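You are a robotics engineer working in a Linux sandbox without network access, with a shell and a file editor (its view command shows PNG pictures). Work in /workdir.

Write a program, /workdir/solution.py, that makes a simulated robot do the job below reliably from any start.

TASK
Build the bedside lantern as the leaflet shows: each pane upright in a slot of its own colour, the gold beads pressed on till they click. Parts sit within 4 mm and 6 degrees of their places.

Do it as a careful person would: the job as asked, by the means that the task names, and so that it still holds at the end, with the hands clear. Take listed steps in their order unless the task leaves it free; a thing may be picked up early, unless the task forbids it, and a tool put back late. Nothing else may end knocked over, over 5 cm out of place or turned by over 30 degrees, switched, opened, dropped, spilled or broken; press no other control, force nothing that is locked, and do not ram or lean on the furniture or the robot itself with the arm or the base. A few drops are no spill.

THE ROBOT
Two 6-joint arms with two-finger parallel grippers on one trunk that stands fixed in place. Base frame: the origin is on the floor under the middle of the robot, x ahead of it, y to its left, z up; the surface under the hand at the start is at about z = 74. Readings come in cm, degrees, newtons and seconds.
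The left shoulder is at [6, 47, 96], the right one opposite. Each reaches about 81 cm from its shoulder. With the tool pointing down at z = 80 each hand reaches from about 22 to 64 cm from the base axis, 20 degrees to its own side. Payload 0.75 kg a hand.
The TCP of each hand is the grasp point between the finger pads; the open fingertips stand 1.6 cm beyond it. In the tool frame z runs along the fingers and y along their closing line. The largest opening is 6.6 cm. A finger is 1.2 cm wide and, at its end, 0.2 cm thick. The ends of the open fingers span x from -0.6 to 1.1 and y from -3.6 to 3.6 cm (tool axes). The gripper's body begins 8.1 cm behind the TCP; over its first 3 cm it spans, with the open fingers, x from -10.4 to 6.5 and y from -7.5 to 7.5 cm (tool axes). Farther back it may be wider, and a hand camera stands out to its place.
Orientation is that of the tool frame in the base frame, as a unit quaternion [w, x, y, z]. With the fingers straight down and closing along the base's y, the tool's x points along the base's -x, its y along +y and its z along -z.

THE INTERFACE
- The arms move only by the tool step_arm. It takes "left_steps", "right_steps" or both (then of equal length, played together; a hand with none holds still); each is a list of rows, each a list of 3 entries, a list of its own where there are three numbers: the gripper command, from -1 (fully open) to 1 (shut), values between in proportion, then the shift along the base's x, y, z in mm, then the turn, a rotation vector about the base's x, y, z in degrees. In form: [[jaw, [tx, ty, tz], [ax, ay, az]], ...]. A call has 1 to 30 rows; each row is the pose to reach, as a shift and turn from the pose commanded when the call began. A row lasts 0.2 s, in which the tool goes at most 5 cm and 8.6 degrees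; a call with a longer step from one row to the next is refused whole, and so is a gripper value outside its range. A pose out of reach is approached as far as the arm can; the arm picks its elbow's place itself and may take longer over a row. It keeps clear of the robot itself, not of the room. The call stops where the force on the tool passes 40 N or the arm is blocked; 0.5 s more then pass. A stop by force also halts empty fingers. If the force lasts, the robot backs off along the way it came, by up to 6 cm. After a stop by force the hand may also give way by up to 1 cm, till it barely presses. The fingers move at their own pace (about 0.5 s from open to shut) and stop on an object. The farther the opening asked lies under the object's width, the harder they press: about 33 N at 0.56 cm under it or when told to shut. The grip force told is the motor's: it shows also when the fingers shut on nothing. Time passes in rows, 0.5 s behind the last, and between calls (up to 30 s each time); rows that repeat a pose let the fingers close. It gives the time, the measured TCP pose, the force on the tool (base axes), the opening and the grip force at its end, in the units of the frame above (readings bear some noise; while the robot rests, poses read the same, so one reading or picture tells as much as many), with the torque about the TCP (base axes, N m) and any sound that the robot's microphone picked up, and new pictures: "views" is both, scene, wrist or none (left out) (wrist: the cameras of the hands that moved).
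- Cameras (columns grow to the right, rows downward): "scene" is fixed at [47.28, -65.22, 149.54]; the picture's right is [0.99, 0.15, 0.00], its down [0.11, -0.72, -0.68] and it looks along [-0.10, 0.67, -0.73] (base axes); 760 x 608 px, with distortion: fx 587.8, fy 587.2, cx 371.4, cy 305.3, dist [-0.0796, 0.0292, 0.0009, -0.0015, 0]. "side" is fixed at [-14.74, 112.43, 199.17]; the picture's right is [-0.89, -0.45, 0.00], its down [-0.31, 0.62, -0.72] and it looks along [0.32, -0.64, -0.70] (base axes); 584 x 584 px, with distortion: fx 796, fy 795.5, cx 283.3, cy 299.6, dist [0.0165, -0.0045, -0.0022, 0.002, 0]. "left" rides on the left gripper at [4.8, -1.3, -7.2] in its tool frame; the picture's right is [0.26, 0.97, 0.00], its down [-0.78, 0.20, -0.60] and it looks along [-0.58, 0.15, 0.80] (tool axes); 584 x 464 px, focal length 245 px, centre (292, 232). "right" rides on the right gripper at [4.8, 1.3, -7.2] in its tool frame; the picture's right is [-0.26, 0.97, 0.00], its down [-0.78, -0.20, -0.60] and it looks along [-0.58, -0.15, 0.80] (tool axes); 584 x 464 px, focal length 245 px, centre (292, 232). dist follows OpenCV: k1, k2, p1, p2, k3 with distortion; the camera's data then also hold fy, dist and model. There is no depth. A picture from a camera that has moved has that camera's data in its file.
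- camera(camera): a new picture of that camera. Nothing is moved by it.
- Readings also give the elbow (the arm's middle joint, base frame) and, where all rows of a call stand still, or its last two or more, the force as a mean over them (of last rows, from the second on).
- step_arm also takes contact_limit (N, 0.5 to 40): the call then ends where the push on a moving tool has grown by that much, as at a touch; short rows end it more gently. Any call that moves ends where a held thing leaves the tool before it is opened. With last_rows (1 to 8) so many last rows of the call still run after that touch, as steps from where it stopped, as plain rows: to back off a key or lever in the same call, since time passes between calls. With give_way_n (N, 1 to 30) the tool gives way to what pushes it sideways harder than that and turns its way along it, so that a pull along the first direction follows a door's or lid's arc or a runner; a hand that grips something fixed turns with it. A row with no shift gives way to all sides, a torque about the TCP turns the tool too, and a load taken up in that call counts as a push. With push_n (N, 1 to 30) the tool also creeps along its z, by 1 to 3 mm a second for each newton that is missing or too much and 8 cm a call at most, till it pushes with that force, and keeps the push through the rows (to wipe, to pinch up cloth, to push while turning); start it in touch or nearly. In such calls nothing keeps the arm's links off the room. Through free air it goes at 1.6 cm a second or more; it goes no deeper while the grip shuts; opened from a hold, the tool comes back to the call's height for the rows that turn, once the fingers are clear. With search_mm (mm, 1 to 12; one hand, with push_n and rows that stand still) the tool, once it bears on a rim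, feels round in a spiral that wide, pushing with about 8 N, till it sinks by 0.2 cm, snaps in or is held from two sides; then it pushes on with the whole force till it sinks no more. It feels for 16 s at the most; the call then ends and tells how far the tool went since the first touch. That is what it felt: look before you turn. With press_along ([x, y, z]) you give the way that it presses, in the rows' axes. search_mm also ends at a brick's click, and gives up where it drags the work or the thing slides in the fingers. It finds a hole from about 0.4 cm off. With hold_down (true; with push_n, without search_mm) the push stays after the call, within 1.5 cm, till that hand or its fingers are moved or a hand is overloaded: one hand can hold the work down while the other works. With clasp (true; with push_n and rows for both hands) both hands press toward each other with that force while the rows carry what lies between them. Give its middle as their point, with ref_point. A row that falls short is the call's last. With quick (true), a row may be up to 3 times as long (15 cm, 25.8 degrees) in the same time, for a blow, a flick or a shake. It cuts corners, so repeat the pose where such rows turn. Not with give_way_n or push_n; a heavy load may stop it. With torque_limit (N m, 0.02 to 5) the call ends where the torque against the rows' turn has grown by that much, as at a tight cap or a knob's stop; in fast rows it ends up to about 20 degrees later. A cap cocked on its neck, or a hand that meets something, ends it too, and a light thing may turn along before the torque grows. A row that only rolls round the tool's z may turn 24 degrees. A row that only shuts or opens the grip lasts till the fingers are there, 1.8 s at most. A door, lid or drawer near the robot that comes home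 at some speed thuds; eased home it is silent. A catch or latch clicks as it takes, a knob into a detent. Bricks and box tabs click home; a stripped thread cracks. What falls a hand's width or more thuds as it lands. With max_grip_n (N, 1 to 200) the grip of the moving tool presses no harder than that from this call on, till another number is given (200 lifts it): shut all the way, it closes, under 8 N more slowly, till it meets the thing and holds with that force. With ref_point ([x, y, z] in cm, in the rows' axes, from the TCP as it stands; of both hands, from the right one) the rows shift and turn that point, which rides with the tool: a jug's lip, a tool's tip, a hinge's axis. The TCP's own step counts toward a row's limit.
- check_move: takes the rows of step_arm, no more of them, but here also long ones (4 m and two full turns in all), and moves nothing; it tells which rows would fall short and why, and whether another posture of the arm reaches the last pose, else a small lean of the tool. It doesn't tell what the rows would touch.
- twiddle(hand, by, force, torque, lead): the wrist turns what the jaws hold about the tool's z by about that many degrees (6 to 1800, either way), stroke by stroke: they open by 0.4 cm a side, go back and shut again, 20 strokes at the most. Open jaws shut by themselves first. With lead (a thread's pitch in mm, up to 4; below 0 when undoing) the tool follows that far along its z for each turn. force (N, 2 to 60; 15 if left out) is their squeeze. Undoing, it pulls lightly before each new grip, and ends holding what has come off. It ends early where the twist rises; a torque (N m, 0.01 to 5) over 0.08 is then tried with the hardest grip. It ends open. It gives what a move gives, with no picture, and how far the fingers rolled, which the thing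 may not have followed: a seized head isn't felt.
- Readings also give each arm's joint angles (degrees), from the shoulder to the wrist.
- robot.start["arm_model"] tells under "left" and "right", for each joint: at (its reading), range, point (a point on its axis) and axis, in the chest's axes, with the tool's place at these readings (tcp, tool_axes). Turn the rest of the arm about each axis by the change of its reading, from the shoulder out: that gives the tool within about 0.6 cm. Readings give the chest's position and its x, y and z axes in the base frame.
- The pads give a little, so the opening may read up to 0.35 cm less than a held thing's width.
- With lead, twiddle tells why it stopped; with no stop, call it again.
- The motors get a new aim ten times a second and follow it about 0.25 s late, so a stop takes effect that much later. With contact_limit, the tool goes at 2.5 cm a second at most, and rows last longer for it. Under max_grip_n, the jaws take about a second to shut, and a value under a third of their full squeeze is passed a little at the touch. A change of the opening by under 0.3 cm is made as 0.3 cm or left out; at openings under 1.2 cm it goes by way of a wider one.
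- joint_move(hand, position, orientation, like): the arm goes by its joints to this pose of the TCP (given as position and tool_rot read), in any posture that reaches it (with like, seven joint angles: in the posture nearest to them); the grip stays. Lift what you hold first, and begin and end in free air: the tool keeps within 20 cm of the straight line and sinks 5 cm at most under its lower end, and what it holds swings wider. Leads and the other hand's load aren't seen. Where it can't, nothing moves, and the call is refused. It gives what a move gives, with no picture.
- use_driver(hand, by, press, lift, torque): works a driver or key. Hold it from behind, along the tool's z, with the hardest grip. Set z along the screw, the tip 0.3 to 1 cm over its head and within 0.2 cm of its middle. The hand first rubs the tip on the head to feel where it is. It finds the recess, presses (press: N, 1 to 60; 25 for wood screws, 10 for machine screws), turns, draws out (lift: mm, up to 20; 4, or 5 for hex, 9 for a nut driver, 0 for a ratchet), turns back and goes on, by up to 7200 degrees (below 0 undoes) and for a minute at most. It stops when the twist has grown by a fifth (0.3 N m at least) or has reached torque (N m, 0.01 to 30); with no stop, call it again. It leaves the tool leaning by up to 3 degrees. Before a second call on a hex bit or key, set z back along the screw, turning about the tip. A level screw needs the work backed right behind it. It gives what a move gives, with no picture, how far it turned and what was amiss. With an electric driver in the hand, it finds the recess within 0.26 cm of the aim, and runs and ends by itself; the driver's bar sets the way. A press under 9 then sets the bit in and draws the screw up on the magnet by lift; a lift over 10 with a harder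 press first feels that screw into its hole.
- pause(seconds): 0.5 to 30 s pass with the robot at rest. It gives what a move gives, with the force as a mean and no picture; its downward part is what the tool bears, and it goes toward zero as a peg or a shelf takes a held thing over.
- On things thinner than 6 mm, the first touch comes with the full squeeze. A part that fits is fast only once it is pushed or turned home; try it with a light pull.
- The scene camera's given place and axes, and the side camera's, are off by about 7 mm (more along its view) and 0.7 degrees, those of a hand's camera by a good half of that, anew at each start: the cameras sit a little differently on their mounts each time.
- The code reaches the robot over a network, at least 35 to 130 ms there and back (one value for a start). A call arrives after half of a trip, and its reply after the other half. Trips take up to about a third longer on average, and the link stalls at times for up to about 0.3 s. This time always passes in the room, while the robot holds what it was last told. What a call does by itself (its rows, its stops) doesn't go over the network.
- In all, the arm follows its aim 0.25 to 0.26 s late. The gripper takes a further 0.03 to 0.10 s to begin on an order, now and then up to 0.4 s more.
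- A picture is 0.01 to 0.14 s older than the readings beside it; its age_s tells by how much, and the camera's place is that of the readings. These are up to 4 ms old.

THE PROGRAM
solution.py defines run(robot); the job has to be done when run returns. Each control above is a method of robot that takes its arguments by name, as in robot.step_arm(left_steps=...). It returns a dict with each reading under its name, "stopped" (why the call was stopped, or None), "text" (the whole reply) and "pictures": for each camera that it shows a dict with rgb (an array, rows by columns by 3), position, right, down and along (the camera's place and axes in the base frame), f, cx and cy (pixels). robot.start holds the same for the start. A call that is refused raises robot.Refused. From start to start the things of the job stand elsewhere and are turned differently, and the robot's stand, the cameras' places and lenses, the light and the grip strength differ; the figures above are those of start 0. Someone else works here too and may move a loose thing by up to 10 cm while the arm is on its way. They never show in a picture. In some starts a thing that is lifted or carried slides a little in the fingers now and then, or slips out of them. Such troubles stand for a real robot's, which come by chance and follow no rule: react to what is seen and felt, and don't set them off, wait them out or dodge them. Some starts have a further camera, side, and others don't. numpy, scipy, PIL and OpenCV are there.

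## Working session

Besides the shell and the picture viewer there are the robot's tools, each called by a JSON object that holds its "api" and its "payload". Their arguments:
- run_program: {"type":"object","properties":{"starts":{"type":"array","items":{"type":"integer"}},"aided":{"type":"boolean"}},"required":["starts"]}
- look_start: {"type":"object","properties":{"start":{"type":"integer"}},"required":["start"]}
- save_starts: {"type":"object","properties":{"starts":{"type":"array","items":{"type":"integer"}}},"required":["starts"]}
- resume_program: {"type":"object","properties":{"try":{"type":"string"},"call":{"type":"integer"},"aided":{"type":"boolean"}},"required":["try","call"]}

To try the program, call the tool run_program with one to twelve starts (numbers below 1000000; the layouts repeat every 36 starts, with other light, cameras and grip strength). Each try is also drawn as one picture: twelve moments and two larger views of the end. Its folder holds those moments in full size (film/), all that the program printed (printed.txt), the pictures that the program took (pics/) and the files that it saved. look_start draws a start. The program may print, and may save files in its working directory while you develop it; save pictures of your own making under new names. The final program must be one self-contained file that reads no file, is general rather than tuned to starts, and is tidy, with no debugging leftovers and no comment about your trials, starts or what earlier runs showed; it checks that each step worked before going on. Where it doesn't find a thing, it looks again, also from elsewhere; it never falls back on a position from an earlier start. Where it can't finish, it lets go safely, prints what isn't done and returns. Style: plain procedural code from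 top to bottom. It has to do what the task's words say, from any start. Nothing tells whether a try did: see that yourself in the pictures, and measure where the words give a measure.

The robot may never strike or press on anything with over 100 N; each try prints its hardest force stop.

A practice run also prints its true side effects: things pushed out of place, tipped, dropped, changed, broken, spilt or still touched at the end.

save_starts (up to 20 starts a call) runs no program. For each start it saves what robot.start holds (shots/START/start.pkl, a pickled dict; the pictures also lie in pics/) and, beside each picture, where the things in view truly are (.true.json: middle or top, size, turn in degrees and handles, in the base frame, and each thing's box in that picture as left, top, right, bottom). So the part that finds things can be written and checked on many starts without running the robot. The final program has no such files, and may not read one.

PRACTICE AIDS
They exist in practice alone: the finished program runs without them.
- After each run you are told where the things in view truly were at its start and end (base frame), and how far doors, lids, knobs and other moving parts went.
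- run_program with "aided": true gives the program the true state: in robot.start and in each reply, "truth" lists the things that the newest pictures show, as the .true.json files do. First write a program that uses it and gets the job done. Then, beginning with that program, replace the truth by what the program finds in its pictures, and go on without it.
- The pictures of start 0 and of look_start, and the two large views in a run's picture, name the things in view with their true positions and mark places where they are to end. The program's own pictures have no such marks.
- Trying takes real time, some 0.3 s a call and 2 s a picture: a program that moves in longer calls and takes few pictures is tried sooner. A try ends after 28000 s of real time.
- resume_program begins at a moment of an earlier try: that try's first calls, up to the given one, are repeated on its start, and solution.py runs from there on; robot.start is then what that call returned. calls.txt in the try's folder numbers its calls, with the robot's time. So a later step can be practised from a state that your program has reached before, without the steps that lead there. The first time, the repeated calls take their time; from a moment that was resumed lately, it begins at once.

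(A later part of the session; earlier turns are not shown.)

```bash
cd /workdir && cat ex_rel.py
```

```text
_V = {}
def _lean(world, hand, name, place, alike, tag):
    if world[hand]['holds']: allow_slip(world, name, 0.03); add_doubt(world, name, spread(0.02, (0, 1.0, 0)), placed(world, name) @ shift(0, 0, 10.3))
    else: set_frame(world, name, 'plinth', place['pose'] @ alike, spread((0.06, 0.1, 0.05), (0.5, 2.8, 0.5)), seat=place, fast=True)
    look(world, hand, [name]); P = inverse(seat_pose(world, place)) @ placed(world, name)
    _V['o'] += ' %s %5.1f %5.2f' % (tag, np.degrees(P[0, 2]), P[0, 3])
def let_go(world, hand, place, alike, fast):
    name, grip, R = world[hand]['holds'], world[hand]['grip'], world['robot']
    lift, tilt, side, light, gaps = _V['v']; w = grip['width']; S = seat_pose(world, place) @ shift(0, 0, 1.17)
    if lift or tilt or side:
        ideal = seat_pose(world, place) @ alike @ inverse(placed(world, name)) @ placed(world, hand)
        glide(world, hand, S @ shift(side, 0, lift) @ turn('y', tilt) @ inverse(S) @ ideal)
    _V['o'] = ''; _lean(world, hand, name, place, alike, 'held')
    if light:
        play(world, hand, [solve_joints(world[hand]['command'])] * 4, max_grip_n=light); _V['o'] += ' gap %.2f' % world[hand]['gap']
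        _lean(world, hand, name, place, alike, 'light')
    world[hand]['holds'] = None
    for g in gaps:
        set_fingers(world, hand, min(w + g, WIDEST)); take_readings(world, R.pause(seconds=1.0)); _lean(world, hand, name, place, alike, 'g%.1f' % world[hand]['gap'])
    if light: play(world, hand, [solve_joints(world[hand]['command'])], max_grip_n=200)
def run(robot):
    world = new_world(robot); DEBUG('world', world); survey(world); search(world)
    V = [(0, 0, 0, 0, (0.4, 1.8)), (0, 0, 0, 0, (1.8,)), (0, 0, 0, 1.5, (0.75, 1.8)), (0.2, 0, 0, 1.5, (1.8,)), (0.1, 2.4, 0.05, 1.5, (1.8,)),
         (0.1, -1.2, -0.1, 1.5, (1.8,)), (0.1, 0, 0.15, 1.5, (1.8,)), (0.4, 0, 0, 0, (1.8,))]
    name = 'pane 0'
    for rnd, (k, width) in enumerate(((1, 0.52), (2, 5.63))):
        for g in GRIPS['orange pane']: g['cost'] = g.setdefault('c0', g['cost']) + (0 if g['width'] == width else 30)
        for i, v in enumerate(V):
            _V['v'] = v; place = SLOTS[k]; DEBUG('step', 'pane', place)
            try:
                maps = height_maps(world, [name]); search(world)
                cost, hand, grip, _ = next_leg(world, maps, name, grip_costs(world, maps, 'orange pane', placed(world, name)), seat_costs(world, maps, 'orange pane', place), [])
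                if not np.isfinite(cost): break
                world['frames'][name]['pose'] = world['frames'][name]['pose']
                take(world, hand, name, grip); put(world, hand, place, True)
                world['robot'].pause(seconds=15); _lean(world, hand, name, place, inverse(place['pose']) @ world['frames'][name]['pose'], 'late')
                print('REL w%.1f v%d' % (grip['width'], i), _V['o'])
            except (RuntimeError, robot.Refused) as e:
                print('Trouble', e); attempt(world, back_off)
                if any(world[h]['holds'] for h in HANDS): return
    DEBUG('end')
```

```bash
cd /workdir && cat src/a_base.py src/b_solid.py src/c_edges.py src/d_kit.py src/e_arm.py
```

```text
"""Builds the bedside lantern: candle, six panes, six posts, roof, six beads.

The program keeps a model of the kit and of its own arms, matches the model's edges to every picture it takes, and
plans each grip and each path in that model. Lengths are in cm, angles in degrees.
"""
import cv2
import numpy as np
from scipy.spatial import ConvexHull, cKDTree
from scipy.spatial.transform import Rotation

cv2.setNumThreads(1)

# ---------------------------------------------------------------- poses (4 x 4 matrices, or stacks of them)

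UP = np.array([0.0, 0.0, 1.0])


def unit(v):
    return v / np.maximum(np.linalg.norm(v, axis=-1, keepdims=True), 1e-9)


def pose(axes, origin):
    T = np.zeros(np.broadcast_shapes(np.shape(axes)[:-2], np.shape(origin)[:-1]) + (4, 4))
    T[..., :3, :3], T[..., :3, 3], T[..., 3, 3] = axes, origin, 1
    return T


def shift(x, y=None, z=0.0):
    return pose(np.eye(3), x if y is None else np.stack(np.broadcast_arrays(x, y, z), axis=-1))


def turn(axis, degrees):
    i, j = {"x": (1, 2), "y": (2, 0), "z": (0, 1)}[axis]
    T = shift(np.zeros(np.shape(degrees) + (3,)))
    T[..., i, i] = T[..., j, j] = np.cos(np.radians(degrees))
    T[..., j, i] = np.sin(np.radians(degrees))
    T[..., i, j] = -T[..., j, i]
    return T


def inverse(T):
    return pose(T[..., :3, :3].swapaxes(-1, -2), -(T[..., None, :3, 3] @ T[..., :3, :3])[..., 0, :])


def apply(T, points):
    origin = T[..., :3, 3] if np.ndim(points) == 1 else T[..., None, :3, 3]
    return np.asarray(points, float) @ T[..., :3, :3].swapaxes(-1, -2) + origin


def twist(v):
    """Pose from a shift and a rotation vector."""
    v = np.array(v, float)
    return pose(Rotation.from_rotvec(v[..., 3:], degrees=True).as_matrix(), v[..., :3])


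def untwist(T):
    return np.concatenate([T[..., :3, 3], Rotation.from_matrix(T[..., :3, :3]).as_rotvec(degrees=True)], axis=-1)


def carry_over(T):
    """Matrix that takes a small twist in the frame T to the same motion in T's parent frame."""
    axes = T[:3, :3]
    return np.block([[axes, np.radians(np.cross(T[:3, 3], axes.T).T)], [np.zeros((3, 3)), axes]])


def heading(v):
    return np.degrees(np.arctan2(v[..., 1], v[..., 0]))


def wrap(degrees, period=360.0):
    return (degrees + period / 2) % period - period / 2


def angle_between(a, b):
    return np.degrees(np.arccos(np.clip(np.sum(unit(a) * unit(b), axis=-1), -1, 1)))


# ---------------------------------------------------------------- convex solids

def solid(points, colour, edges=True):
    """Convex hull of the points, with its planes and, if asked, the edges that pictures are matched to."""
    points = np.asarray(points, float)
    hull = ConvexHull(points)
    face = np.repeat(np.arange(len(hull.simplices)), 3)
    corner = np.tile(np.arange(3), len(hull.simplices))
    other = hull.neighbors.ravel()
    bend = np.sum(hull.equations[face, :3] * hull.equations[other, :3], axis=1)
    keep = (face < other) & (bend < 0.9999) & edges
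    face, corner, other = face[keep], corner[keep], other[keep]
    ends = np.stack([hull.simplices[face, (corner + 1) % 3], hull.simplices[face, (corner + 2) % 3]], axis=1)
    middle = (points.min(0) + points.max(0)) / 2
    return {"points": points, "colour": np.array(colour, float), "planes": np.unique(hull.equations.round(5), axis=0),
            "ends": ends, "sides": np.stack([hull.equations[face], hull.equations[other]], axis=1),
            "sharp": bend[keep] < 0.8, "middle": middle, "radius": np.linalg.norm(points - middle, axis=1).max()}


def lathe(profile, sides=24):
    """Points of a round body about z from (radius, height) pairs; with six sides the radius is that of the corners."""
    a = np.radians((np.arange(sides) + 0.5) * 360 / sides)
    grow = 1.0 if sides == 6 else 1 + (1 - np.cos(np.pi / sides)) * 2 / 3
    return np.concatenate([np.stack([r * grow * np.cos(a), r * grow * np.sin(a), np.full(sides, z)], 1)
                           for r, z in profile])


def box(xs, ys, zs):
    return np.array([(x, y, z) for x in xs for y in ys for z in zs], float)


def shape(solids):
    """Solids gathered into one body, with their edges in common arrays."""
    first = np.cumsum([0] + [len(s["points"]) for s in solids])
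    body = {key: np.concatenate([s[key] for s in solids]) for key in ("points", "sides", "sharp")}
    body["ends"] = np.concatenate([s["ends"] + k for s, k in zip(solids, first)])
    body["owner"] = np.concatenate([np.full(len(s["ends"]), k) for k, s in enumerate(solids)])
    body["middles"] = np.array([s["middle"] for s in solids])
    body["radii"] = np.array([s["radius"] for s in solids])
    body["solids"] = solids
    return body


def cast(bodies, eye, rays):
    """First hit of each unit ray on a list of (shape, pose): distance, body number, solid number and shaded colour."""
    near = np.full(len(rays), 1e-4)
    which, part = np.full(len(rays), -1), np.full(len(rays), -1)
    colour = np.full((len(rays), 3), (150.0, 125.0, 100.0))
    for b, (body, T) in enumerate(bodies):
        origin, local = apply(inverse(T), eye), rays @ T[:3, :3]
        to = body["middles"] - origin
        tangent = np.sum(to * to, axis=1) - body["radii"] ** 2
        inside = to @ local.T > np.where(tangent > 0, np.sqrt(np.abs(tangent)), -1e9)[:, None]
        for k in np.flatnonzero(inside.any(1)):
            planes, index = body["solids"][k]["planes"], np.flatnonzero(inside[k])
            gap = planes[:, :3] @ origin + planes[:, 3]
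            front = gap > 0
            if not front.any():
                continue
            nearness = (planes[:, :3] / (-gap[:, None] + 1e-12)) @ local[index].T
            enter = nearness[front].min(0)
            hit = (enter > nearness[~front].max(0, initial=0)) & (enter > near[index])
            index = index[hit]
            rise = planes[front][nearness[front][:, hit].argmin(0), :3] @ T[2, :3]
            near[index], which[index], part[index] = enter[hit], b, k
            colour[index] = body["solids"][k]["colour"] * (0.62 + 0.38 * np.maximum(rise[:, None], -0.3))
    return 1 / near, which, part, colour


# ---------------------------------------------------------------- edges in pictures

def tint(rgb):
    """Colours as (brightness, redness, blueness) on a log scale, so that differences do not depend on the light."""
    v = np.log(np.asarray(rgb, np.float32) + 14)
    return np.stack([0.45 * v[..., 1], v[..., 0] - v[..., 1], v[..., 2] - v[..., 1]], axis=-1)


def prepare(picture):
    """A picture without lens distortion, with its pinhole data and its camera's stated pose."""
    rgb, f, centre = picture["rgb"], picture["f"], np.array([picture["cx"], picture["cy"]])
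    if "dist" in picture:
        lens = np.array([[f, 0, centre[0]], [0, picture.get("fy", f), centre[1]], [0, 0, 1]])
        pinhole = np.array([[f, 0, centre[0]], [0, f, centre[1]], [0, 0, 1]])
        rgb = cv2.undistort(rgb, lens, np.array(picture["dist"], float), None, pinhole)
    rgb = cv2.GaussianBlur(rgb.astype(np.float32), (0, 0), 0.55)
    axes = Rotation.from_matrix(np.array([picture["right"], picture["down"], picture["along"]]).T).as_matrix()
    return {"rgb": rgb, "tint": tint(rgb), "f": f, "centre": centre - 0.5, "size": np.array(rgb.shape[1::-1]),
            "stated": pose(axes, picture["position"])}


def project(view, camera, points):
    p = apply(inverse(camera), points)
    return view["centre"] + view["f"] * p[..., :2] / np.maximum(p[..., 2:], 0.05), p[..., 2]


def rays_through(view, camera, pixels):
    flat = (pixels - view["centre"]) / view["f"]
    return unit(np.c_[flat, np.ones(len(flat))] @ camera[:3, :3].T)


def in_picture(view, pixels, border=3):
    return np.all((pixels > border) & (pixels < view["size"] - 1 - border), axis=-1)


def look_up(image, pixels):
    flat = np.ascontiguousarray(pixels.reshape(len(pixels), -1, 2), np.float32)
    return cv2.remap(image, flat, None, cv2.INTER_LINEAR, borderMode=cv2.BORDER_REPLICATE).reshape(*pixels.shape[:-1], -1)


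def edge_samples(view, camera, bodies, wanted, spacing=4.0, most=400):
    """Points on the visible edges of the wanted bodies, each with the colours expected on its two sides."""
    eye, found = camera[:3, 3], []
    for b in wanted:
        body, T = bodies[b]
        facing = body["sides"] @ np.r_[apply(inverse(T), eye), 1] > 0
        edge = np.flatnonzero(np.where(body["sharp"], facing.any(1), facing[:, 0] != facing[:, 1]))
        a, z = apply(T, body["points"])[body["ends"][edge].T]
        count = np.ceil(np.linalg.norm(z - a, axis=1) / 0.15).astype(int)
        i = np.repeat(np.arange(len(edge)), count)
        along = (np.arange(len(i)) - np.repeat(np.cumsum(count) - count, count) + 0.5) / count[i]
        step = ((z - a) / count[:, None])[i]
        points = a[i] + (z - a)[i] * along[:, None]
        pixels, depth = project(view, camera, points)
        tangent = (project(view, camera, points + 0.01 * step)[0] - pixels) * 100
        length = np.cumsum(np.linalg.norm(tangent, axis=1) * (in_picture(view, pixels) & (depth > 2)))
        if len(length) and length[-1] > 0:
            k = np.flatnonzero(np.diff(np.floor(length / max(spacing, length[-1] / most)), prepend=0))
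            found.append((np.full(len(k), b), body["owner"][edge[i[k]]], edge[i[k]], along[k], points[k], step[k],
                          pixels[k], unit(tangent[k, ::-1] * [1, -1])))
    if not sum(len(f[0]) for f in found):
        return None
    s = dict(zip(("body", "part", "edge", "along", "point", "step", "pixel", "normal"), map(np.concatenate, zip(*found))))
    beside = np.concatenate([s["pixel"] - 0.9 * s["normal"], s["pixel"] + 0.9 * s["normal"]])
    distance, which, part, colour = (v.reshape(2, len(s["body"]), -1) for v in
                                     cast(bodies, eye, rays_through(view, camera, beside)))
    own = (which[..., 0] == s["body"]) & (part[..., 0] == s["part"])
    clear = own | (distance[..., 0] > np.linalg.norm(s["point"] - eye, axis=1) - 0.4)
    s["contrast"] = tint(colour[1]) - tint(colour[0])
    s["inner"] = np.where(own[0], -1.0, 1.0)
    s["colour"] = tint(np.where(own[0][:, None], colour[0], colour[1]))
    keep = own.any(0) & clear.all(0) & (np.linalg.norm(s["contrast"], axis=1) > 0.1)
    return {key: v[keep] for key, v in s.items()} if keep.sum() > 3 else None


def likeness(seen, expected):
    """0 to 1: how much a change of colour across an edge is like the expected one."""
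    size, due = np.linalg.norm(seen, axis=-1), np.linalg.norm(expected, axis=-1)
    cos = np.maximum(np.sum(seen * expected, axis=-1) / (size * due + 1e-6), 0)
    return cos ** 2 * np.minimum(size / (0.06 + 0.35 * due), 1) ** 2


def edge_candidates(view, s, reach):
    """For each sample, the offsets (pixels along its normal) of the picture's edges nearby, and their likeness."""
    d = np.arange(-reach - 1.5, reach + 1.6, 0.5)
    line = s["pixel"][:, None] + d[None, :, None] * s["normal"][:, None]
    aside = 0.8 * s["normal"][:, None, ::-1] * [1, -1]
    rgb = (look_up(view["rgb"], line + aside) + look_up(view["rgb"], line - aside)) / 2
    slope = np.linalg.norm(rgb[:, 2:] - rgb[:, :-2], axis=2)
    before, peak, after = slope[:, 1:-3], slope[:, 2:-2], slope[:, 3:-1]
    colours = tint(rgb)
    weight = likeness(colours[:, 6:] - colours[:, :-6], s["contrast"][:, None]) * (peak >= before) * (peak > after)
    weight *= in_picture(view, line[:, 3:-3], 1)
    offset = d[3:-3] + np.clip(0.25 * (after - before) / (2 * peak - before - after + 1e-6), -0.25, 0.25)
    best = np.argsort(-weight, axis=1)[:, :6]
    return np.take_along_axis(offset, best, 1), np.take_along_axis(weight, best, 1)


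def edge_scores(view, s, pixels, normals, width):
    """Mean likeness of the picture's edges to the samples, for many trial placings (first axis) of them."""
    key = ("smooth", width)
    if key not in view:
        view[key] = cv2.GaussianBlur(view["tint"], (0, 0), 0.5 * width)
    seen = look_up(view[key], pixels + width * normals) - look_up(view[key], pixels - width * normals)
    return np.mean(likeness(seen, s["contrast"]) * in_picture(view, pixels), axis=1)


# ---------------------------------------------------------------- the kit; each part's origin is the middle of its foot

WOOD, STAND, CLOTH, WAX = (150, 110, 70), (105, 72, 42), (184, 161, 135), (222, 196, 158)
RED, BRASS, GOLD, DARK, GREY = (108, 49, 35), (175, 115, 35), (150, 100, 22), (36, 13, 3), (45, 42, 40)
FRAME = {"blue": (70, 97, 148), "orange": (220, 117, 45), "green": (88, 130, 65)}
WINDOW = {"blue": (190, 200, 205), "orange": (255, 195, 120), "green": (205, 215, 140)}
TABLE_HEIGHT, BOARD_THICKNESS = 74.0, 0.6
BOARD_X, BOARD_Y = (-19.97, 12.86), (-41.8, 41.8)
DECK, SOCKET_RIM, RING_RIM, SHOULDER_HEIGHT, POST_HEIGHT, EAVES, BEAD_LENGTH = 2.02, 3.75, 2.73, 11.77, 14.1, 0.52, 2.37
CORNERS = turn("z", 30 + 60 * np.arange(6)) @ shift(7.793, 0)
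SIDES = turn("z", 60 * np.arange(6)) @ shift(6.751, 0)
SIDE_COLOURS = ["blue", "orange", "green"] * 2
POST_STANDS = shift(-13.0, -15 - 4.4 * np.arange(6))
PANE_STANDS = shift(np.repeat([-9.7, 5.3], 3), np.tile([18.0, 27.0, 36.0], 2))
STAND_COLOURS = ["orange", "blue", "green", "blue", "green", "orange"]


def mouth(T, radius, height, colour):
    """The opening of a hole, as a thin disc on the surface."""
    return solid(apply(T, lathe([(radius, height - 0.01), (radius, height + 0.01)])), colour)


def board_shape():
    """The board with its stands and pegs, the table under it and the room that the leaflet takes behind it."""
    solids = [solid(box(BOARD_X, BOARD_Y, (-BOARD_THICKNESS, 0)), WOOD),
              solid(box((-24, 45), (-58, 58), (-4, -BOARD_THICKNESS)), CLOTH, edges=False)]
    solids += [solid(box((x, x + 6), (-24, 24), (-BOARD_THICKNESS, z)), CLOTH, edges=False) for x, z in ((17, 11), (23, 22), (29, 32))]
    solids += [solid(apply(T, lathe([(1.18, 0), (1.18, 1.68)], 16)), STAND) for T in POST_STANDS]
    solids += [solid(apply(T, box((-0.68, 0.68), (-2.3, 2.3), (0, 1.2))), STAND) for T in PANE_STANDS]
    solids += [solid(lathe([(0.28, 0), (0.28, 0.6)], 8) + (-14.5, y, 0), STAND, edges=False) for y in range(-10, 11, 4)]
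    return shape(solids)


def plinth_shape():
    solids = [solid(lathe([(9.64, 0.5), (9.75, 0.72), (9.75, 1.8), (9.64, DECK)], 6), RED),
              solid(lathe([(2.324, DECK), (2.324, RING_RIM)], 32), BRASS), mouth(np.eye(4), 1.978, RING_RIM, RED)]
    for corner, side, colour in zip(CORNERS, SIDES, SIDE_COLOURS):
        solids += [solid(apply(corner, lathe([(0.937, DECK), (0.937, SOCKET_RIM)])), BRASS),
                   mouth(corner, 0.614, SOCKET_RIM, DARK)]
        solids += [solid(apply(side, box((0.285 * s, 0.692 * s), (-2.29, 2.29), (DECK, 3.19))), FRAME[colour])
                   for s in (-1, 1)]
    return shape(solids)


def candle_shape():
    return shape([solid(lathe([(1.896, 0), (1.896, 4.96)], 32), WAX),
                  solid(lathe([(0.2, 4.96), (0.4, 5.8), (0.08, 6.8)], 12), (225, 145, 50))])


def pane_shape(colour):
    return shape([solid(box((-0.259, 0.259), (-2.816, 2.816), (0, 11.53)), FRAME[colour]),
                  solid(box((-0.265, 0.265), (-2.453, 2.453), (3.2, 11.167)), WINDOW[colour]),
                  solid(box((-0.265, 0.265), (-2.453, 2.453), (2.6, 3.2)), WINDOW[colour], edges=False)])


def post_shape():
    return shape([solid(lathe([(0.41, 0), (0.565, 0.12), (0.565, 1.77)]), RED),
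                  solid(lathe([(0.825, 1.77), (0.825, SHOULDER_HEIGHT)]), RED),
                  solid(lathe([(0.335, SHOULDER_HEIGHT), (0.335, 13.59), (0.147, POST_HEIGHT)], 16), RED)])


def roof_shape():
    solids = [solid(lathe(profile, 6), RED) for profile in
              ([(9.574, 0), (9.574, EAVES)], [(6.22, EAVES), (3.13, 1.52)], [(3.13, 1.52), (1.17, 3.21)])]
    solids.append(solid(lathe([(1.087, 3.21), (1.087, 5.14), (0.59, 5.65)]), BRASS))
    return shape(solids + [mouth(corner, 0.457, EAVES, DARK) for corner in CORNERS])


def bead_shape():
    return shape([solid(lathe([(0.78, 0), (0.875, 0.2), (0.875, 1.63), (0.8, 1.94), (0.55, BEAD_LENGTH)]), GOLD),
                  mouth(np.eye(4), 0.375, 0, DARK)])


def lying(height, middle):
    """A part on its side with its middle over the origin."""
    return shift(-middle, 0, height) @ turn("y", 90)


# period: the turn about its own axis after which a part looks the same; rests: the ways it can lie on a flat top
KINDS = {
    "board": {"shape": board_shape(), "colour": WOOD, "period": 360, "rests": [np.eye(4)]},
    "plinth": {"shape": plinth_shape(), "colour": RED, "period": 180, "rests": [np.eye(4)]},
    "candle": {"shape": candle_shape(), "colour": WAX, "period": 15, "rests": [np.eye(4), lying(1.9, 2.5)]},
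    "post": {"shape": post_shape(), "colour": RED, "period": 15, "rests": [lying(0.825, 6.8)]},
    "roof": {"shape": roof_shape(), "colour": RED, "period": 60, "rests": [np.eye(4)]},
    "bead": {"shape": bead_shape(), "colour": GOLD, "period": 15, "rests": [lying(0.875, 1.15), np.eye(4)]},
    **{colour + " pane": {"shape": pane_shape(colour), "colour": FRAME[colour], "period": 180, "rests": [lying(0.26, 5.8)]}
       for colour in FRAME}}


# ---------------------------------------------------------------- the arms

HANDS = ("left", "right")
OTHER = {"left": "right", "right": "left"}
SHOULDER = {"left": np.array([6.0, 47.0, 96.0]), "right": np.array([6.0, -47.0, 96.0])}
ELBOW_OFFSET, UPPER_ARM, FOREARM, WRIST = 5.955, 30.0, 30.0, 19.97
JOINT_AXES = "zyyzyz"
LINKS = shift(np.array([[0, 0, 0], [0, 0, 0], [ELBOW_OFFSET, 0, UPPER_ARM], [0, 0, FOREARM], [0, 0, 0], [0, 0, 0]], float))
JOINT_LOW, JOINT_HIGH = np.array([-100, -60, 24, -135, 10, -165]), np.array([100, 68.5, 145, 135, 120, 165])
FINGERS_DOWN = turn("y", 180)
WIDEST = 6.6

FINGER = np.vstack([box((-0.17, 0.83), (0, 0.13), (1.65,)), box((-2.6, 2.3), (0.6, 2.6), (-4.6, -7.1))])
GRIPPER_BOXES = [((-1.75, 1.6), (-7.5, 7.5), (-9.6, -7.1)), ((-11.8, 0), (-2.6, 2.6), (-15, -10.3)),
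                 ((-2.7, 2.7), (-2.7, 2.7), (-22, -9.6)), ((2, 6.6), (-2.5, 2.5), (-10.3, -7.6))]
FINGER_SHAPES = [shape([solid(FINGER * (1, side, 1), GREY, edges=False)]) for side in (1, -1)]
GRIPPER_SHAPE = shape([solid(box(*b), GREY, edges=False) for b in GRIPPER_BOXES])
LINK_SHAPE = shape([solid(box((-3.5, 3.5), (-3.5, 3.5), (-3, FOREARM)), GREY, edges=False)])
ROBOT_DECK = shape([solid(box((-20, 18.5), (-65, 65), (78, 84.5)), GREY, edges=False)])


def chain(joints):
    """The frames of the six joints and of the tool, from the shoulder."""
    frames, T = [], np.eye(4)
    for k, axis in enumerate(JOINT_AXES):
        T = T @ LINKS[k] @ turn(axis, joints[..., k])
        frames.append(T)
    return frames + [T @ shift(0, 0, WRIST)]


def solve_joints(T):
    """Joint angles, elbow up, for tool poses given from the shoulder; an arm that is too short comes out straight."""
    wrist = T[..., :3, 3] - WRIST * T[..., :3, 2]
    upper, lean = np.hypot(ELBOW_OFFSET, UPPER_ARM), np.arctan2(ELBOW_OFFSET, UPPER_ARM)
    bend = np.arccos(np.clip((np.sum(wrist ** 2, axis=-1) - upper ** 2 - FOREARM ** 2) / (2 * upper * FOREARM), -1, 1))
    slope = np.arctan2(np.hypot(wrist[..., 0], wrist[..., 1]), wrist[..., 2])
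    shoulder = np.degrees(slope - np.arctan2(FOREARM * np.sin(bend), upper + FOREARM * np.cos(bend)) - lean)
    waist, elbow = heading(wrist), np.degrees(bend + lean)
    M = turn("y", -shoulder - elbow) @ turn("z", -waist) @ T
    return np.stack([waist, shoulder, elbow, heading(M[..., :2, 2]), np.degrees(np.arccos(np.clip(M[..., 2, 2], -1, 1))),
                     np.degrees(np.arctan2(M[..., 2, 1], -M[..., 2, 0]))], axis=-1)


def within_limits(joints):
    return np.all((joints > JOINT_LOW) & (joints < JOINT_HIGH), axis=-1)
```

```bash
cd /workdir && cat src/f_model.py src/g_look.py
```

```text
# ---------------------------------------------------------------- the model: frames whose errors are estimated together

def spread(lengths, angles):
    return np.concatenate([np.broadcast_to(lengths, 3), np.broadcast_to(angles, 3)])


FLAT = spread((1, 1, 0), (0, 0, 1))
SWAY = spread(0.05, 0.12)


def set_frame(world, name, parent, T, doubt, **facts):
    """Hangs a frame, new or not, on a parent; doubt is the spread of its pose, about its own axes."""
    if name not in world["frames"]:
        count = len(world["error"])
        world["frames"][name] = {"slot": slice(count, count + 6)}
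        world["error"], world["cov"] = np.pad(world["error"], (0, 6)), np.pad(world["cov"], (0, 6))
    frame = world["frames"][name]
    frame.update(parent=parent, pose=T, **facts)
    world["error"][frame["slot"]] = world["cov"][frame["slot"]] = world["cov"][:, frame["slot"]] = 0
    world["cov"][frame["slot"], frame["slot"]] = np.diag(np.square(doubt))


def add_doubt(world, name, doubt, pivot=None):
    """Allows for a further motion of a frame, about the axes of the pivot (a pose in the room) if there is one."""
    slot = world["frames"][name]["slot"]
    root = np.diag(doubt) if pivot is None else carry_over(inverse(placed(world, name)) @ pivot) * doubt
    world["cov"][slot, slot] += root @ root.T


def arm_frames(world, hand, joints):
    """Where the joints and the tool truly are when the joints read like this."""
    offsets = world["error"][world["frames"][hand + " joints"]["slot"]]
    base = placed(world, hand + " base")
    return [base @ T for T in chain(joints + offsets)]


def joints_for(world, hand, T):
    """The joint readings at which the tool truly has this pose."""
    sway, offsets = (world["error"][world["frames"][name]["slot"]] for name in (hand, hand + " joints"))
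    return solve_joints(inverse(placed(world, hand + " base")) @ T @ inverse(twist(sway))) - offsets


def placed(world, name):
    """The pose of a frame in the room, as best known."""
    if name is None:
        return np.eye(4)
    frame = world["frames"][name]
    above = arm_frames(world, name, world[name]["joints"])[6] if name in HANDS else placed(world, frame["parent"])
    return above @ frame["pose"] @ twist(world["error"][frame["slot"]])


def motion(world, name):
    """How the frame moves in the room (as a twist) for each of the estimated errors."""
    if name is None:
        return np.zeros((6, len(world["error"])))
    frame = world["frames"][name]
    M = motion(world, frame["parent"])
    M[:, frame["slot"]] = carry_over(placed(world, name))
    if name in HANDS:
        joints = zip(arm_frames(world, name, world[name]["joints"]), JOINT_AXES)
        M[:, world["frames"][name + " joints"]["slot"]] = np.transpose(
            [carry_over(T)[:, 3 + "xyz".index(axis)] for T, axis in joints])
    return M


def doubt_between(world, name, other, point):
    """Largest spread of a point that rides with one frame, as seen from another."""
    J = np.c_[np.eye(3), np.radians(np.cross(point, np.eye(3)))] @ (motion(world, name) - motion(world, other))
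    return np.sqrt(np.linalg.eigvalsh(J[:2] @ world["cov"] @ J[:2].T)[-1])


def things(world, kind=""):
    """Names of the things of a kind whose place is known."""
    return [name for name, frame in world["frames"].items() if frame.get("known") and frame["kind"].endswith(kind)]


def kind_of(world, name):
    return KINDS[world["frames"][name]["kind"]]


def scenery(world):
    """The names of the known things, and their shapes and poses followed by those of the arms."""
    names = things(world)
    bodies = [(kind_of(world, name)["shape"], placed(world, name)) for name in names]
    for hand in HANDS:
        tool, links = placed(world, hand), arm_frames(world, hand, world[hand]["joints"])
        bodies += [(GRIPPER_SHAPE, tool), (LINK_SHAPE, links[1]), (LINK_SHAPE, links[2])]
        bodies += [(finger, tool @ shift(0, side * world[hand]["gap"] / 2)) for finger, side in zip(FINGER_SHAPES, (1, -1))]
    return names, bodies


def take_readings(world, reply):
    """Notes the arms' readings; the part of a hand's error that comes from play in the joints changes as they move."""
    for hand in HANDS:
        arm, (w, x, y, z) = world[hand], reply[hand + "_tool_rot"]
        read = pose(Rotation.from_quat([x, y, z, w]).as_matrix(), reply[hand + "_position"] - SHOULDER[hand])
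        joints = solve_joints(read)
        moved = np.abs(joints - arm.get("joints", joints)).max()
        if moved > 0.1:
            kept, slot = 0.85 * np.exp(-moved / 20), world["frames"][hand]["slot"]
            world["error"][slot] *= kept
            world["cov"][slot] *= kept
            world["cov"][:, slot] *= kept
            add_doubt(world, hand, SWAY * np.sqrt(1 - kept ** 2))
        arm.update(read=read, joints=joints, gap=reply[hand + "_grip_width"], force=np.array(reply[hand + "_contact_force"]))


def new_world(robot):
    world = {"robot": robot, "frames": {}, "error": np.zeros(0), "cov": np.zeros((0, 0)), "random": np.random.default_rng(1)}
    for hand in HANDS:
        world[hand] = {"jaw": -1.0, "holds": None}
        set_frame(world, hand + " base", None, shift(SHOULDER[hand]), spread(0.4, 0.6))
        set_frame(world, hand + " joints", None, np.eye(4), (1.2, 1.2, 1.5, 3.0, 2.0, 3.0))
        set_frame(world, hand, hand + " base", np.eye(4), SWAY)
    take_readings(world, robot.start)
    for hand in HANDS:
        world[hand]["command"] = world[hand]["read"]
    for camera, picture in robot.start["pictures"].items():
        stated = prepare(picture)["stated"]
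        if camera in HANDS:
            set_frame(world, camera + " camera", camera, inverse(placed(world, camera)) @ stated, spread(0.35, 0.45))
        else:
            set_frame(world, camera + " camera", None, stated, spread((0.6, 0.6, 1.2), 0.7))
    return world


# ---------------------------------------------------------------- matching the model to a picture

GOOD_FIT = 0.33


def samples(world, view, wanted, spacing, most):
    """Edge samples of the wanted things, with how they move in the picture for each of the estimated errors."""
    names, bodies = scenery(world)
    camera = placed(world, view["camera"])
    s = edge_samples(view, camera, bodies, [names.index(name) for name in wanted], spacing, most)
    if s is None:
        return None
    p = apply(inverse(camera), s["point"])
    pull = view["f"] / p[:, 2, None, None] * (camera[:3, :2].T - (p[:, :2] / p[:, 2:])[..., None] * camera[:3, 2])
    pull = np.concatenate([pull, np.radians(np.cross(s["point"][:, None], pull))], axis=2)
    s["slope"], own = np.zeros((len(p), 2, len(world["error"]))), motion(world, view["camera"])
    for b in np.unique(s["body"]):
        s["slope"][s["body"] == b] = pull[s["body"] == b] @ (motion(world, names[b]) - own)
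    s["across"], s["name"] = np.einsum("ni,nij->nj", s["normal"], s["slope"]), np.array(names)[s["body"]]
    return s


def sweep(world, view, wanted):
    """Tries many errors within the model's doubt and keeps those that suit the picture best; returns their score."""
    s = samples(world, view, wanted, 4.0, max(120 // len(wanted), 60))
    if s is None:
        return 0.0
    s = {key: v[::1 + len(v) // 200] for key, v in s.items()}
    variance, shapes = np.linalg.eigh(s["across"] @ world["cov"] @ s["across"].T)
    variance, shapes = np.maximum(variance[-7:], 1e-6), shapes[:, -7:]
    modes, sizes = world["cov"] @ s["across"].T @ shapes / np.sqrt(variance), np.sqrt(variance / len(shapes))
    moves = (s["slope"] @ modes).reshape(-1, len(sizes)).T
    width = float(np.clip(np.round(sizes[-1] / 4), 1.5, 5))
    count = int(np.clip(4 * np.prod(np.maximum(2.5 * sizes / width, 1)), 60, 4000))
    tries = np.vstack([0 * sizes, 1.3 * world["random"].normal(size=(count, len(sizes))) * (sizes > 0.3 * width)])
    for width in (width, max(0.7 * width, 1.5), max(0.45 * width, 1.5), 1.5):
        pixels = s["pixel"] + (tries @ moves).reshape(len(tries), -1, 2)
        scores = edge_scores(view, s, pixels, s["normal"], width) * np.exp(-0.008 * np.sum(tries ** 2, axis=1))
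        best = tries[np.argsort(-scores)[:6]]
        steps = world["random"].normal(size=(30, *best.shape)) * np.minimum(0.55 * width / sizes, 0.5)
        tries = np.vstack([best, *(best + steps)])
    world["error"] += modes @ best[0]
    return scores.max()


def absorb(world, view, wanted):
    """Corrects the model by the edges of the wanted things. Returns for each (how well it fits, its count of samples)."""
    prior, cov, fits = world["error"].copy(), world["cov"], {}
    if wanted:
        sweep(world, view, wanted)
    for reach, widths in ((5, (2.5, 2.5, 2, 1.5, 1.2)), (3, (1.2, 1, 0.9, 0.8))):
        s = samples(world, view, wanted, 3.0, 300)
        if s is None:
            world["error"] = prior
            return fits
        J, start = s["across"], world["error"].copy()
        offsets, likely = edge_candidates(view, s, reach)
        doubt, counts = np.sqrt(np.sum(J @ cov * J, axis=1) + 0.8 ** 2), np.bincount(s["body"])[s["body"]]
        for width in widths:
            width = np.minimum(width, doubt)
            near = likely * np.exp(-0.5 * ((offsets - (J @ (world["error"] - start))[:, None]) / width[:, None]) ** 2)
            total = near.sum(1)
            match, target = total / (total + 0.2), np.sum(near * offsets, axis=1) / (total + 1e-9)
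            weighted = J.T * (match / width ** 2 / (1 + counts / 40))
            after = np.linalg.solve(np.eye(len(cov)) + cov @ (weighted @ J), cov)
            world["error"] = prior + after @ (weighted @ (target + J @ (start - prior)))
        fits.update({name: (match[s["name"] == name].mean(), np.sum(s["name"] == name)) for name in map(str, set(s["name"]))})
        wanted = [name for name in wanted if name in fits and fits[name][0] > GOOD_FIT and fits[name][1] >= 8]
    if wanted:
        world["cov"] = (after + after.T) / 2
    else:
        world["error"] = prior
    return fits


def hunt(world, view, name, parent, guesses, doubt, along=()):
    """Puts a thing at the best of several guessed poses, each tried with some leeway; returns the score."""
    error, best = world["error"].copy(), (-1, None)
    for T in guesses:
        set_frame(world, name, parent, T, np.zeros(6), known=True)
        add_doubt(world, name, doubt, placed(world, parent) @ shift(apply(T, middle_of(world, name))))
        score = sweep(world, view, [name, *along])
        best = max(best, (score, inverse(placed(world, parent)) @ placed(world, name)), key=lambda b: b[0])
        world["error"] = error.copy()
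    set_frame(world, name, parent, best[1], np.zeros(6))
    add_doubt(world, name, np.minimum(doubt, spread(1.0, 8.0)), placed(world, parent) @ shift(apply(best[1], middle_of(world, name))))
    return best[0]


def middle_of(world, name):
    points = kind_of(world, name)["shape"]["points"]
    return (points.min(0) + points.max(0)) / 2


def allow_slip(world, name, amount):
    """Allows for a thing having slid by about this much: in the fingers, in its seat or on the board."""
    parent = world["frames"][name]["parent"]
    if parent in HANDS:
        add_doubt(world, name, amount * spread((1, 0.06, 1), (0.9, 14, 0.9)), placed(world, parent) @ shift(0.3, 0, 1.0))
    elif parent == "plinth":
        add_doubt(world, name, amount * spread((0.3, 0.3, 0.2), 5))
    else:
        middle = apply(placed(world, name), middle_of(world, name))
        add_doubt(world, name, amount * spread((1, 1, 0.05), (0.5, 0.5, 8)), shift(middle))


def poor(fit):
    return fit is not None and fit[0] < GOOD_FIT and fit[1] >= 14


def good(fit):
    return fit is not None and fit[0] > 0.42 and fit[1] >= 12


def study(world, view, unsure=()):
    """Matches first the things that have lain still, which fixes the camera, then each thing that may have moved."""
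    alone = [name for name in things(world) if name in unsure or world["frames"][name]["parent"] in HANDS]
    fits = absorb(world, view, [name for name in things(world) if name not in alone])
    for name in alone:
        fits.update(absorb(world, view, [name]))
    for name, fit in fits.items():
        if poor(fit) and name != "board" and (name in alone or fit[1] >= 40):
            before = world["error"].copy(), world["cov"].copy()
            allow_slip(world, name, 0.8 if name in alone else 0.4)
            fit = absorb(world, view, [name]).get(name)
            if good(fit):
                fits[name] = fit
            else:
                world["error"], world["cov"] = before
    return fits


def weigh_ends(world, view, name):
    """Tests which end of a bead has the hole, and turns the bead round in the model if the evidence says so."""
    frame, error, cov = world["frames"][name], world["error"].copy(), world["cov"].copy()
    poses, fits = [frame["pose"] @ twist(error[frame["slot"]])], []
    poses.append(poses[0] @ shift(0, 0, BEAD_LENGTH) @ turn("x", 180))
    for T in poses:
        set_frame(world, name, frame["parent"], T, spread(0.06, (3, 3, 0)))
        fits.append(absorb(world, view, [name]).get(name, (0, 0)))
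        world["error"], world["cov"] = error.copy(), cov.copy()
    frame["evidence"] = frame.get("evidence", 0) + (fits[0][0] - fits[1][0]) * min(fits[0][1], fits[1][1])
    DEBUG("ends", name, view["camera"], fits, frame["evidence"])
    set_frame(world, name, frame["parent"], poses[int(frame["evidence"] < 0)], spread(0.06, (3, 3, 0)), evidence=abs(frame["evidence"]))
    absorb(world, view, [name])


# ---------------------------------------------------------------- finding things

def open_ground(world, view):
    """The picture's colours without their cast, and how far each is from the bare board or table expected there."""
    camera, (names, bodies) = placed(world, view["camera"]), scenery(world)
    pixels = np.stack(np.meshgrid(*(np.arange(1.5, size, 4) for size in view["size"])), axis=-1)
    _, which, part, _ = cast(bodies, camera[:3, 3], rays_through(view, camera, pixels.reshape(-1, 2)))
    ground = np.where(which == names.index("board"), part, -1).reshape(pixels.shape[:2])
    wood = look_up(view["tint"], pixels)[ground == 0]
    colours = view["tint"] - (np.median(wood, axis=0) - tint(WOOD) if len(wood) > 50 else 0)
    ground = cv2.resize(ground.astype(np.float32), tuple(map(int, view["size"])), interpolation=cv2.INTER_NEAREST)
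    unlike = np.where(ground == 1, colour_distance(colours, CLOTH), colour_distance(colours, WOOD))
    return colours, unlike * (cv2.erode(ground, np.ones((5, 5))) >= 0)


def colour_distance(colours, rgb):
    return np.min([np.linalg.norm(colours - tint(shade * np.array(rgb)), axis=-1) for shade in (1.2, 0.9, 0.65, 0.45)], axis=0)


def colour_spots(world, view, ground, kind):
    """The rays, in the board's frame, to patches of the kind's colour that the model does not explain; largest first."""
    colours, unlike = ground
    mask = (colour_distance(colours, KINDS[kind]["colour"]) < np.minimum(0.8 * unlike - 0.03, 0.35)).astype(np.uint8)
    _, _, stats, centres = cv2.connectedComponentsWithStats(cv2.morphologyEx(mask, cv2.MORPH_CLOSE, np.ones((3, 3))))
    camera = inverse(placed(world, "board")) @ placed(world, view["camera"])
    rays, eye = rays_through(view, camera, centres[1:]), camera[:3, 3]
    distance = (eye[2] - 1.0) / np.maximum(-rays[:, 2], 0.01)
    spots, area = eye + rays * distance[:, None], stats[1:, cv2.CC_STAT_AREA] * (distance / view["f"]) ** 2
    outline = np.prod(np.sort(np.ptp(KINDS[kind]["shape"]["points"], axis=0))[1:])
    fair = (area > 0.12 * outline) & (area < 2.5 * outline) & (distance < 0.2 * view["f"])
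    fair &= (np.abs(spots[:, 0] + 4) < 22) & (np.abs(spots[:, 1]) < 56)
    return [(eye, rays[k]) for k in np.argsort(-area) if fair[k]]


def ground_height(x, y):
    """Height of the board or table at a place in the board's frame."""
    return 0.0 if BOARD_X[0] < x < BOARD_X[1] and BOARD_Y[0] < y < BOARD_Y[1] else -BOARD_THICKNESS


def resting_guesses(world, name, eye, ray):
    """Poses in the board's frame in which the thing could rest with its middle on the ray."""
    kind, guesses = kind_of(world, name), []
    for rest in kind["rests"]:
        height = apply(rest, middle_of(world, name))[2]
        x, y, _ = eye + ray * (height - eye[2]) / ray[2]
        x, y, z = eye + ray * (height + ground_height(x, y) - eye[2]) / ray[2]
        yaws = np.arange(0, kind["period"], 20) if rest[2, 2] > 0.5 else np.arange(0, 360, 30)
        guesses += list(shift(x, y, z - height) @ turn("z", yaws) @ rest)
    return guesses


def missing(world, kind=""):
    return [name for name, frame in world["frames"].items() if frame.get("known") is False and frame["kind"].endswith(kind)]


def discover(world, view):
    """Looks in a studied picture for the things whose place is not known."""
    ground = None
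    for kind in dict.fromkeys(world["frames"][name]["kind"] for name in missing(world)):
        if kind == "bead" and missing(world, "plinth") + missing(world, "roof"):
            continue
        ground = ground or open_ground(world, view)
        leeway = 0.3 + 0.12 * np.ptp(KINDS[kind]["shape"]["points"], axis=0).max()
        for eye, ray in colour_spots(world, view, ground, kind)[:8]:
            if not missing(world, kind):
                break
            name, before = missing(world, kind)[0], (world["error"].copy(), world["cov"].copy())
            score = hunt(world, view, name, "board", resting_guesses(world, name, eye, ray), spread((leeway, leeway, 0.03), (0.3, 0.3, 10)))
            fit, count = absorb(world, view, [name]).get(name, (0, 0))
            middles = [apply(placed(world, other), middle_of(world, other)) for other in things(world, kind)]
            twins = np.linalg.norm(middles - apply(placed(world, name), middle_of(world, name)), axis=1) < 1.5
            DEBUG(name, view["camera"], score, fit, count, apply(placed(world, name), middle_of(world, name)))
            if count >= 14 and (score + fit) / 2 > 0.36 + 1.2 / np.sqrt(count) and twins.sum() == 1:
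                world["frames"][name].update(seat=None, sightings=0, misses=0, evidence=0)
                ground = None if not missing(world) else open_ground(world, view)
            else:
                world["frames"][name]["known"] = False
                world["error"], world["cov"] = before


def lay_out(world, view):
    """Enters the kit in the model and finds the board by the posts and panes that stand on it."""
    set_frame(world, "board", None, np.eye(4), np.zeros(6), kind="board", known=True)
    for k in range(6):
        set_frame(world, f"post {k}", "board", POST_STANDS[k], spread((0.04, 0.04, 0.02), (0.3, 0.3, 0)),
                  kind="post", known=True)
        set_frame(world, f"pane {k}", "board", PANE_STANDS[k], spread((0.05, 0.1, 0.02), (0.2, 2, 0.5)),
                  kind=STAND_COLOURS[k] + " pane", known=True)
    for name in ["plinth", "roof", "candle"] + [f"bead {k}" for k in range(6)]:
        set_frame(world, name, "board", np.eye(4), np.zeros(6), kind=name.split()[0], known=False)
    guesses = [shift(x, y, TABLE_HEIGHT + BOARD_THICKNESS) for x in range(38, 71, 8) for y in range(-20, 29, 8)]
    return hunt(world, view, "board", None, guesses, spread((3, 3, 0.2), (0.1, 0.1, 2.5)), things(world, "post") + things(world, "pane"))
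```

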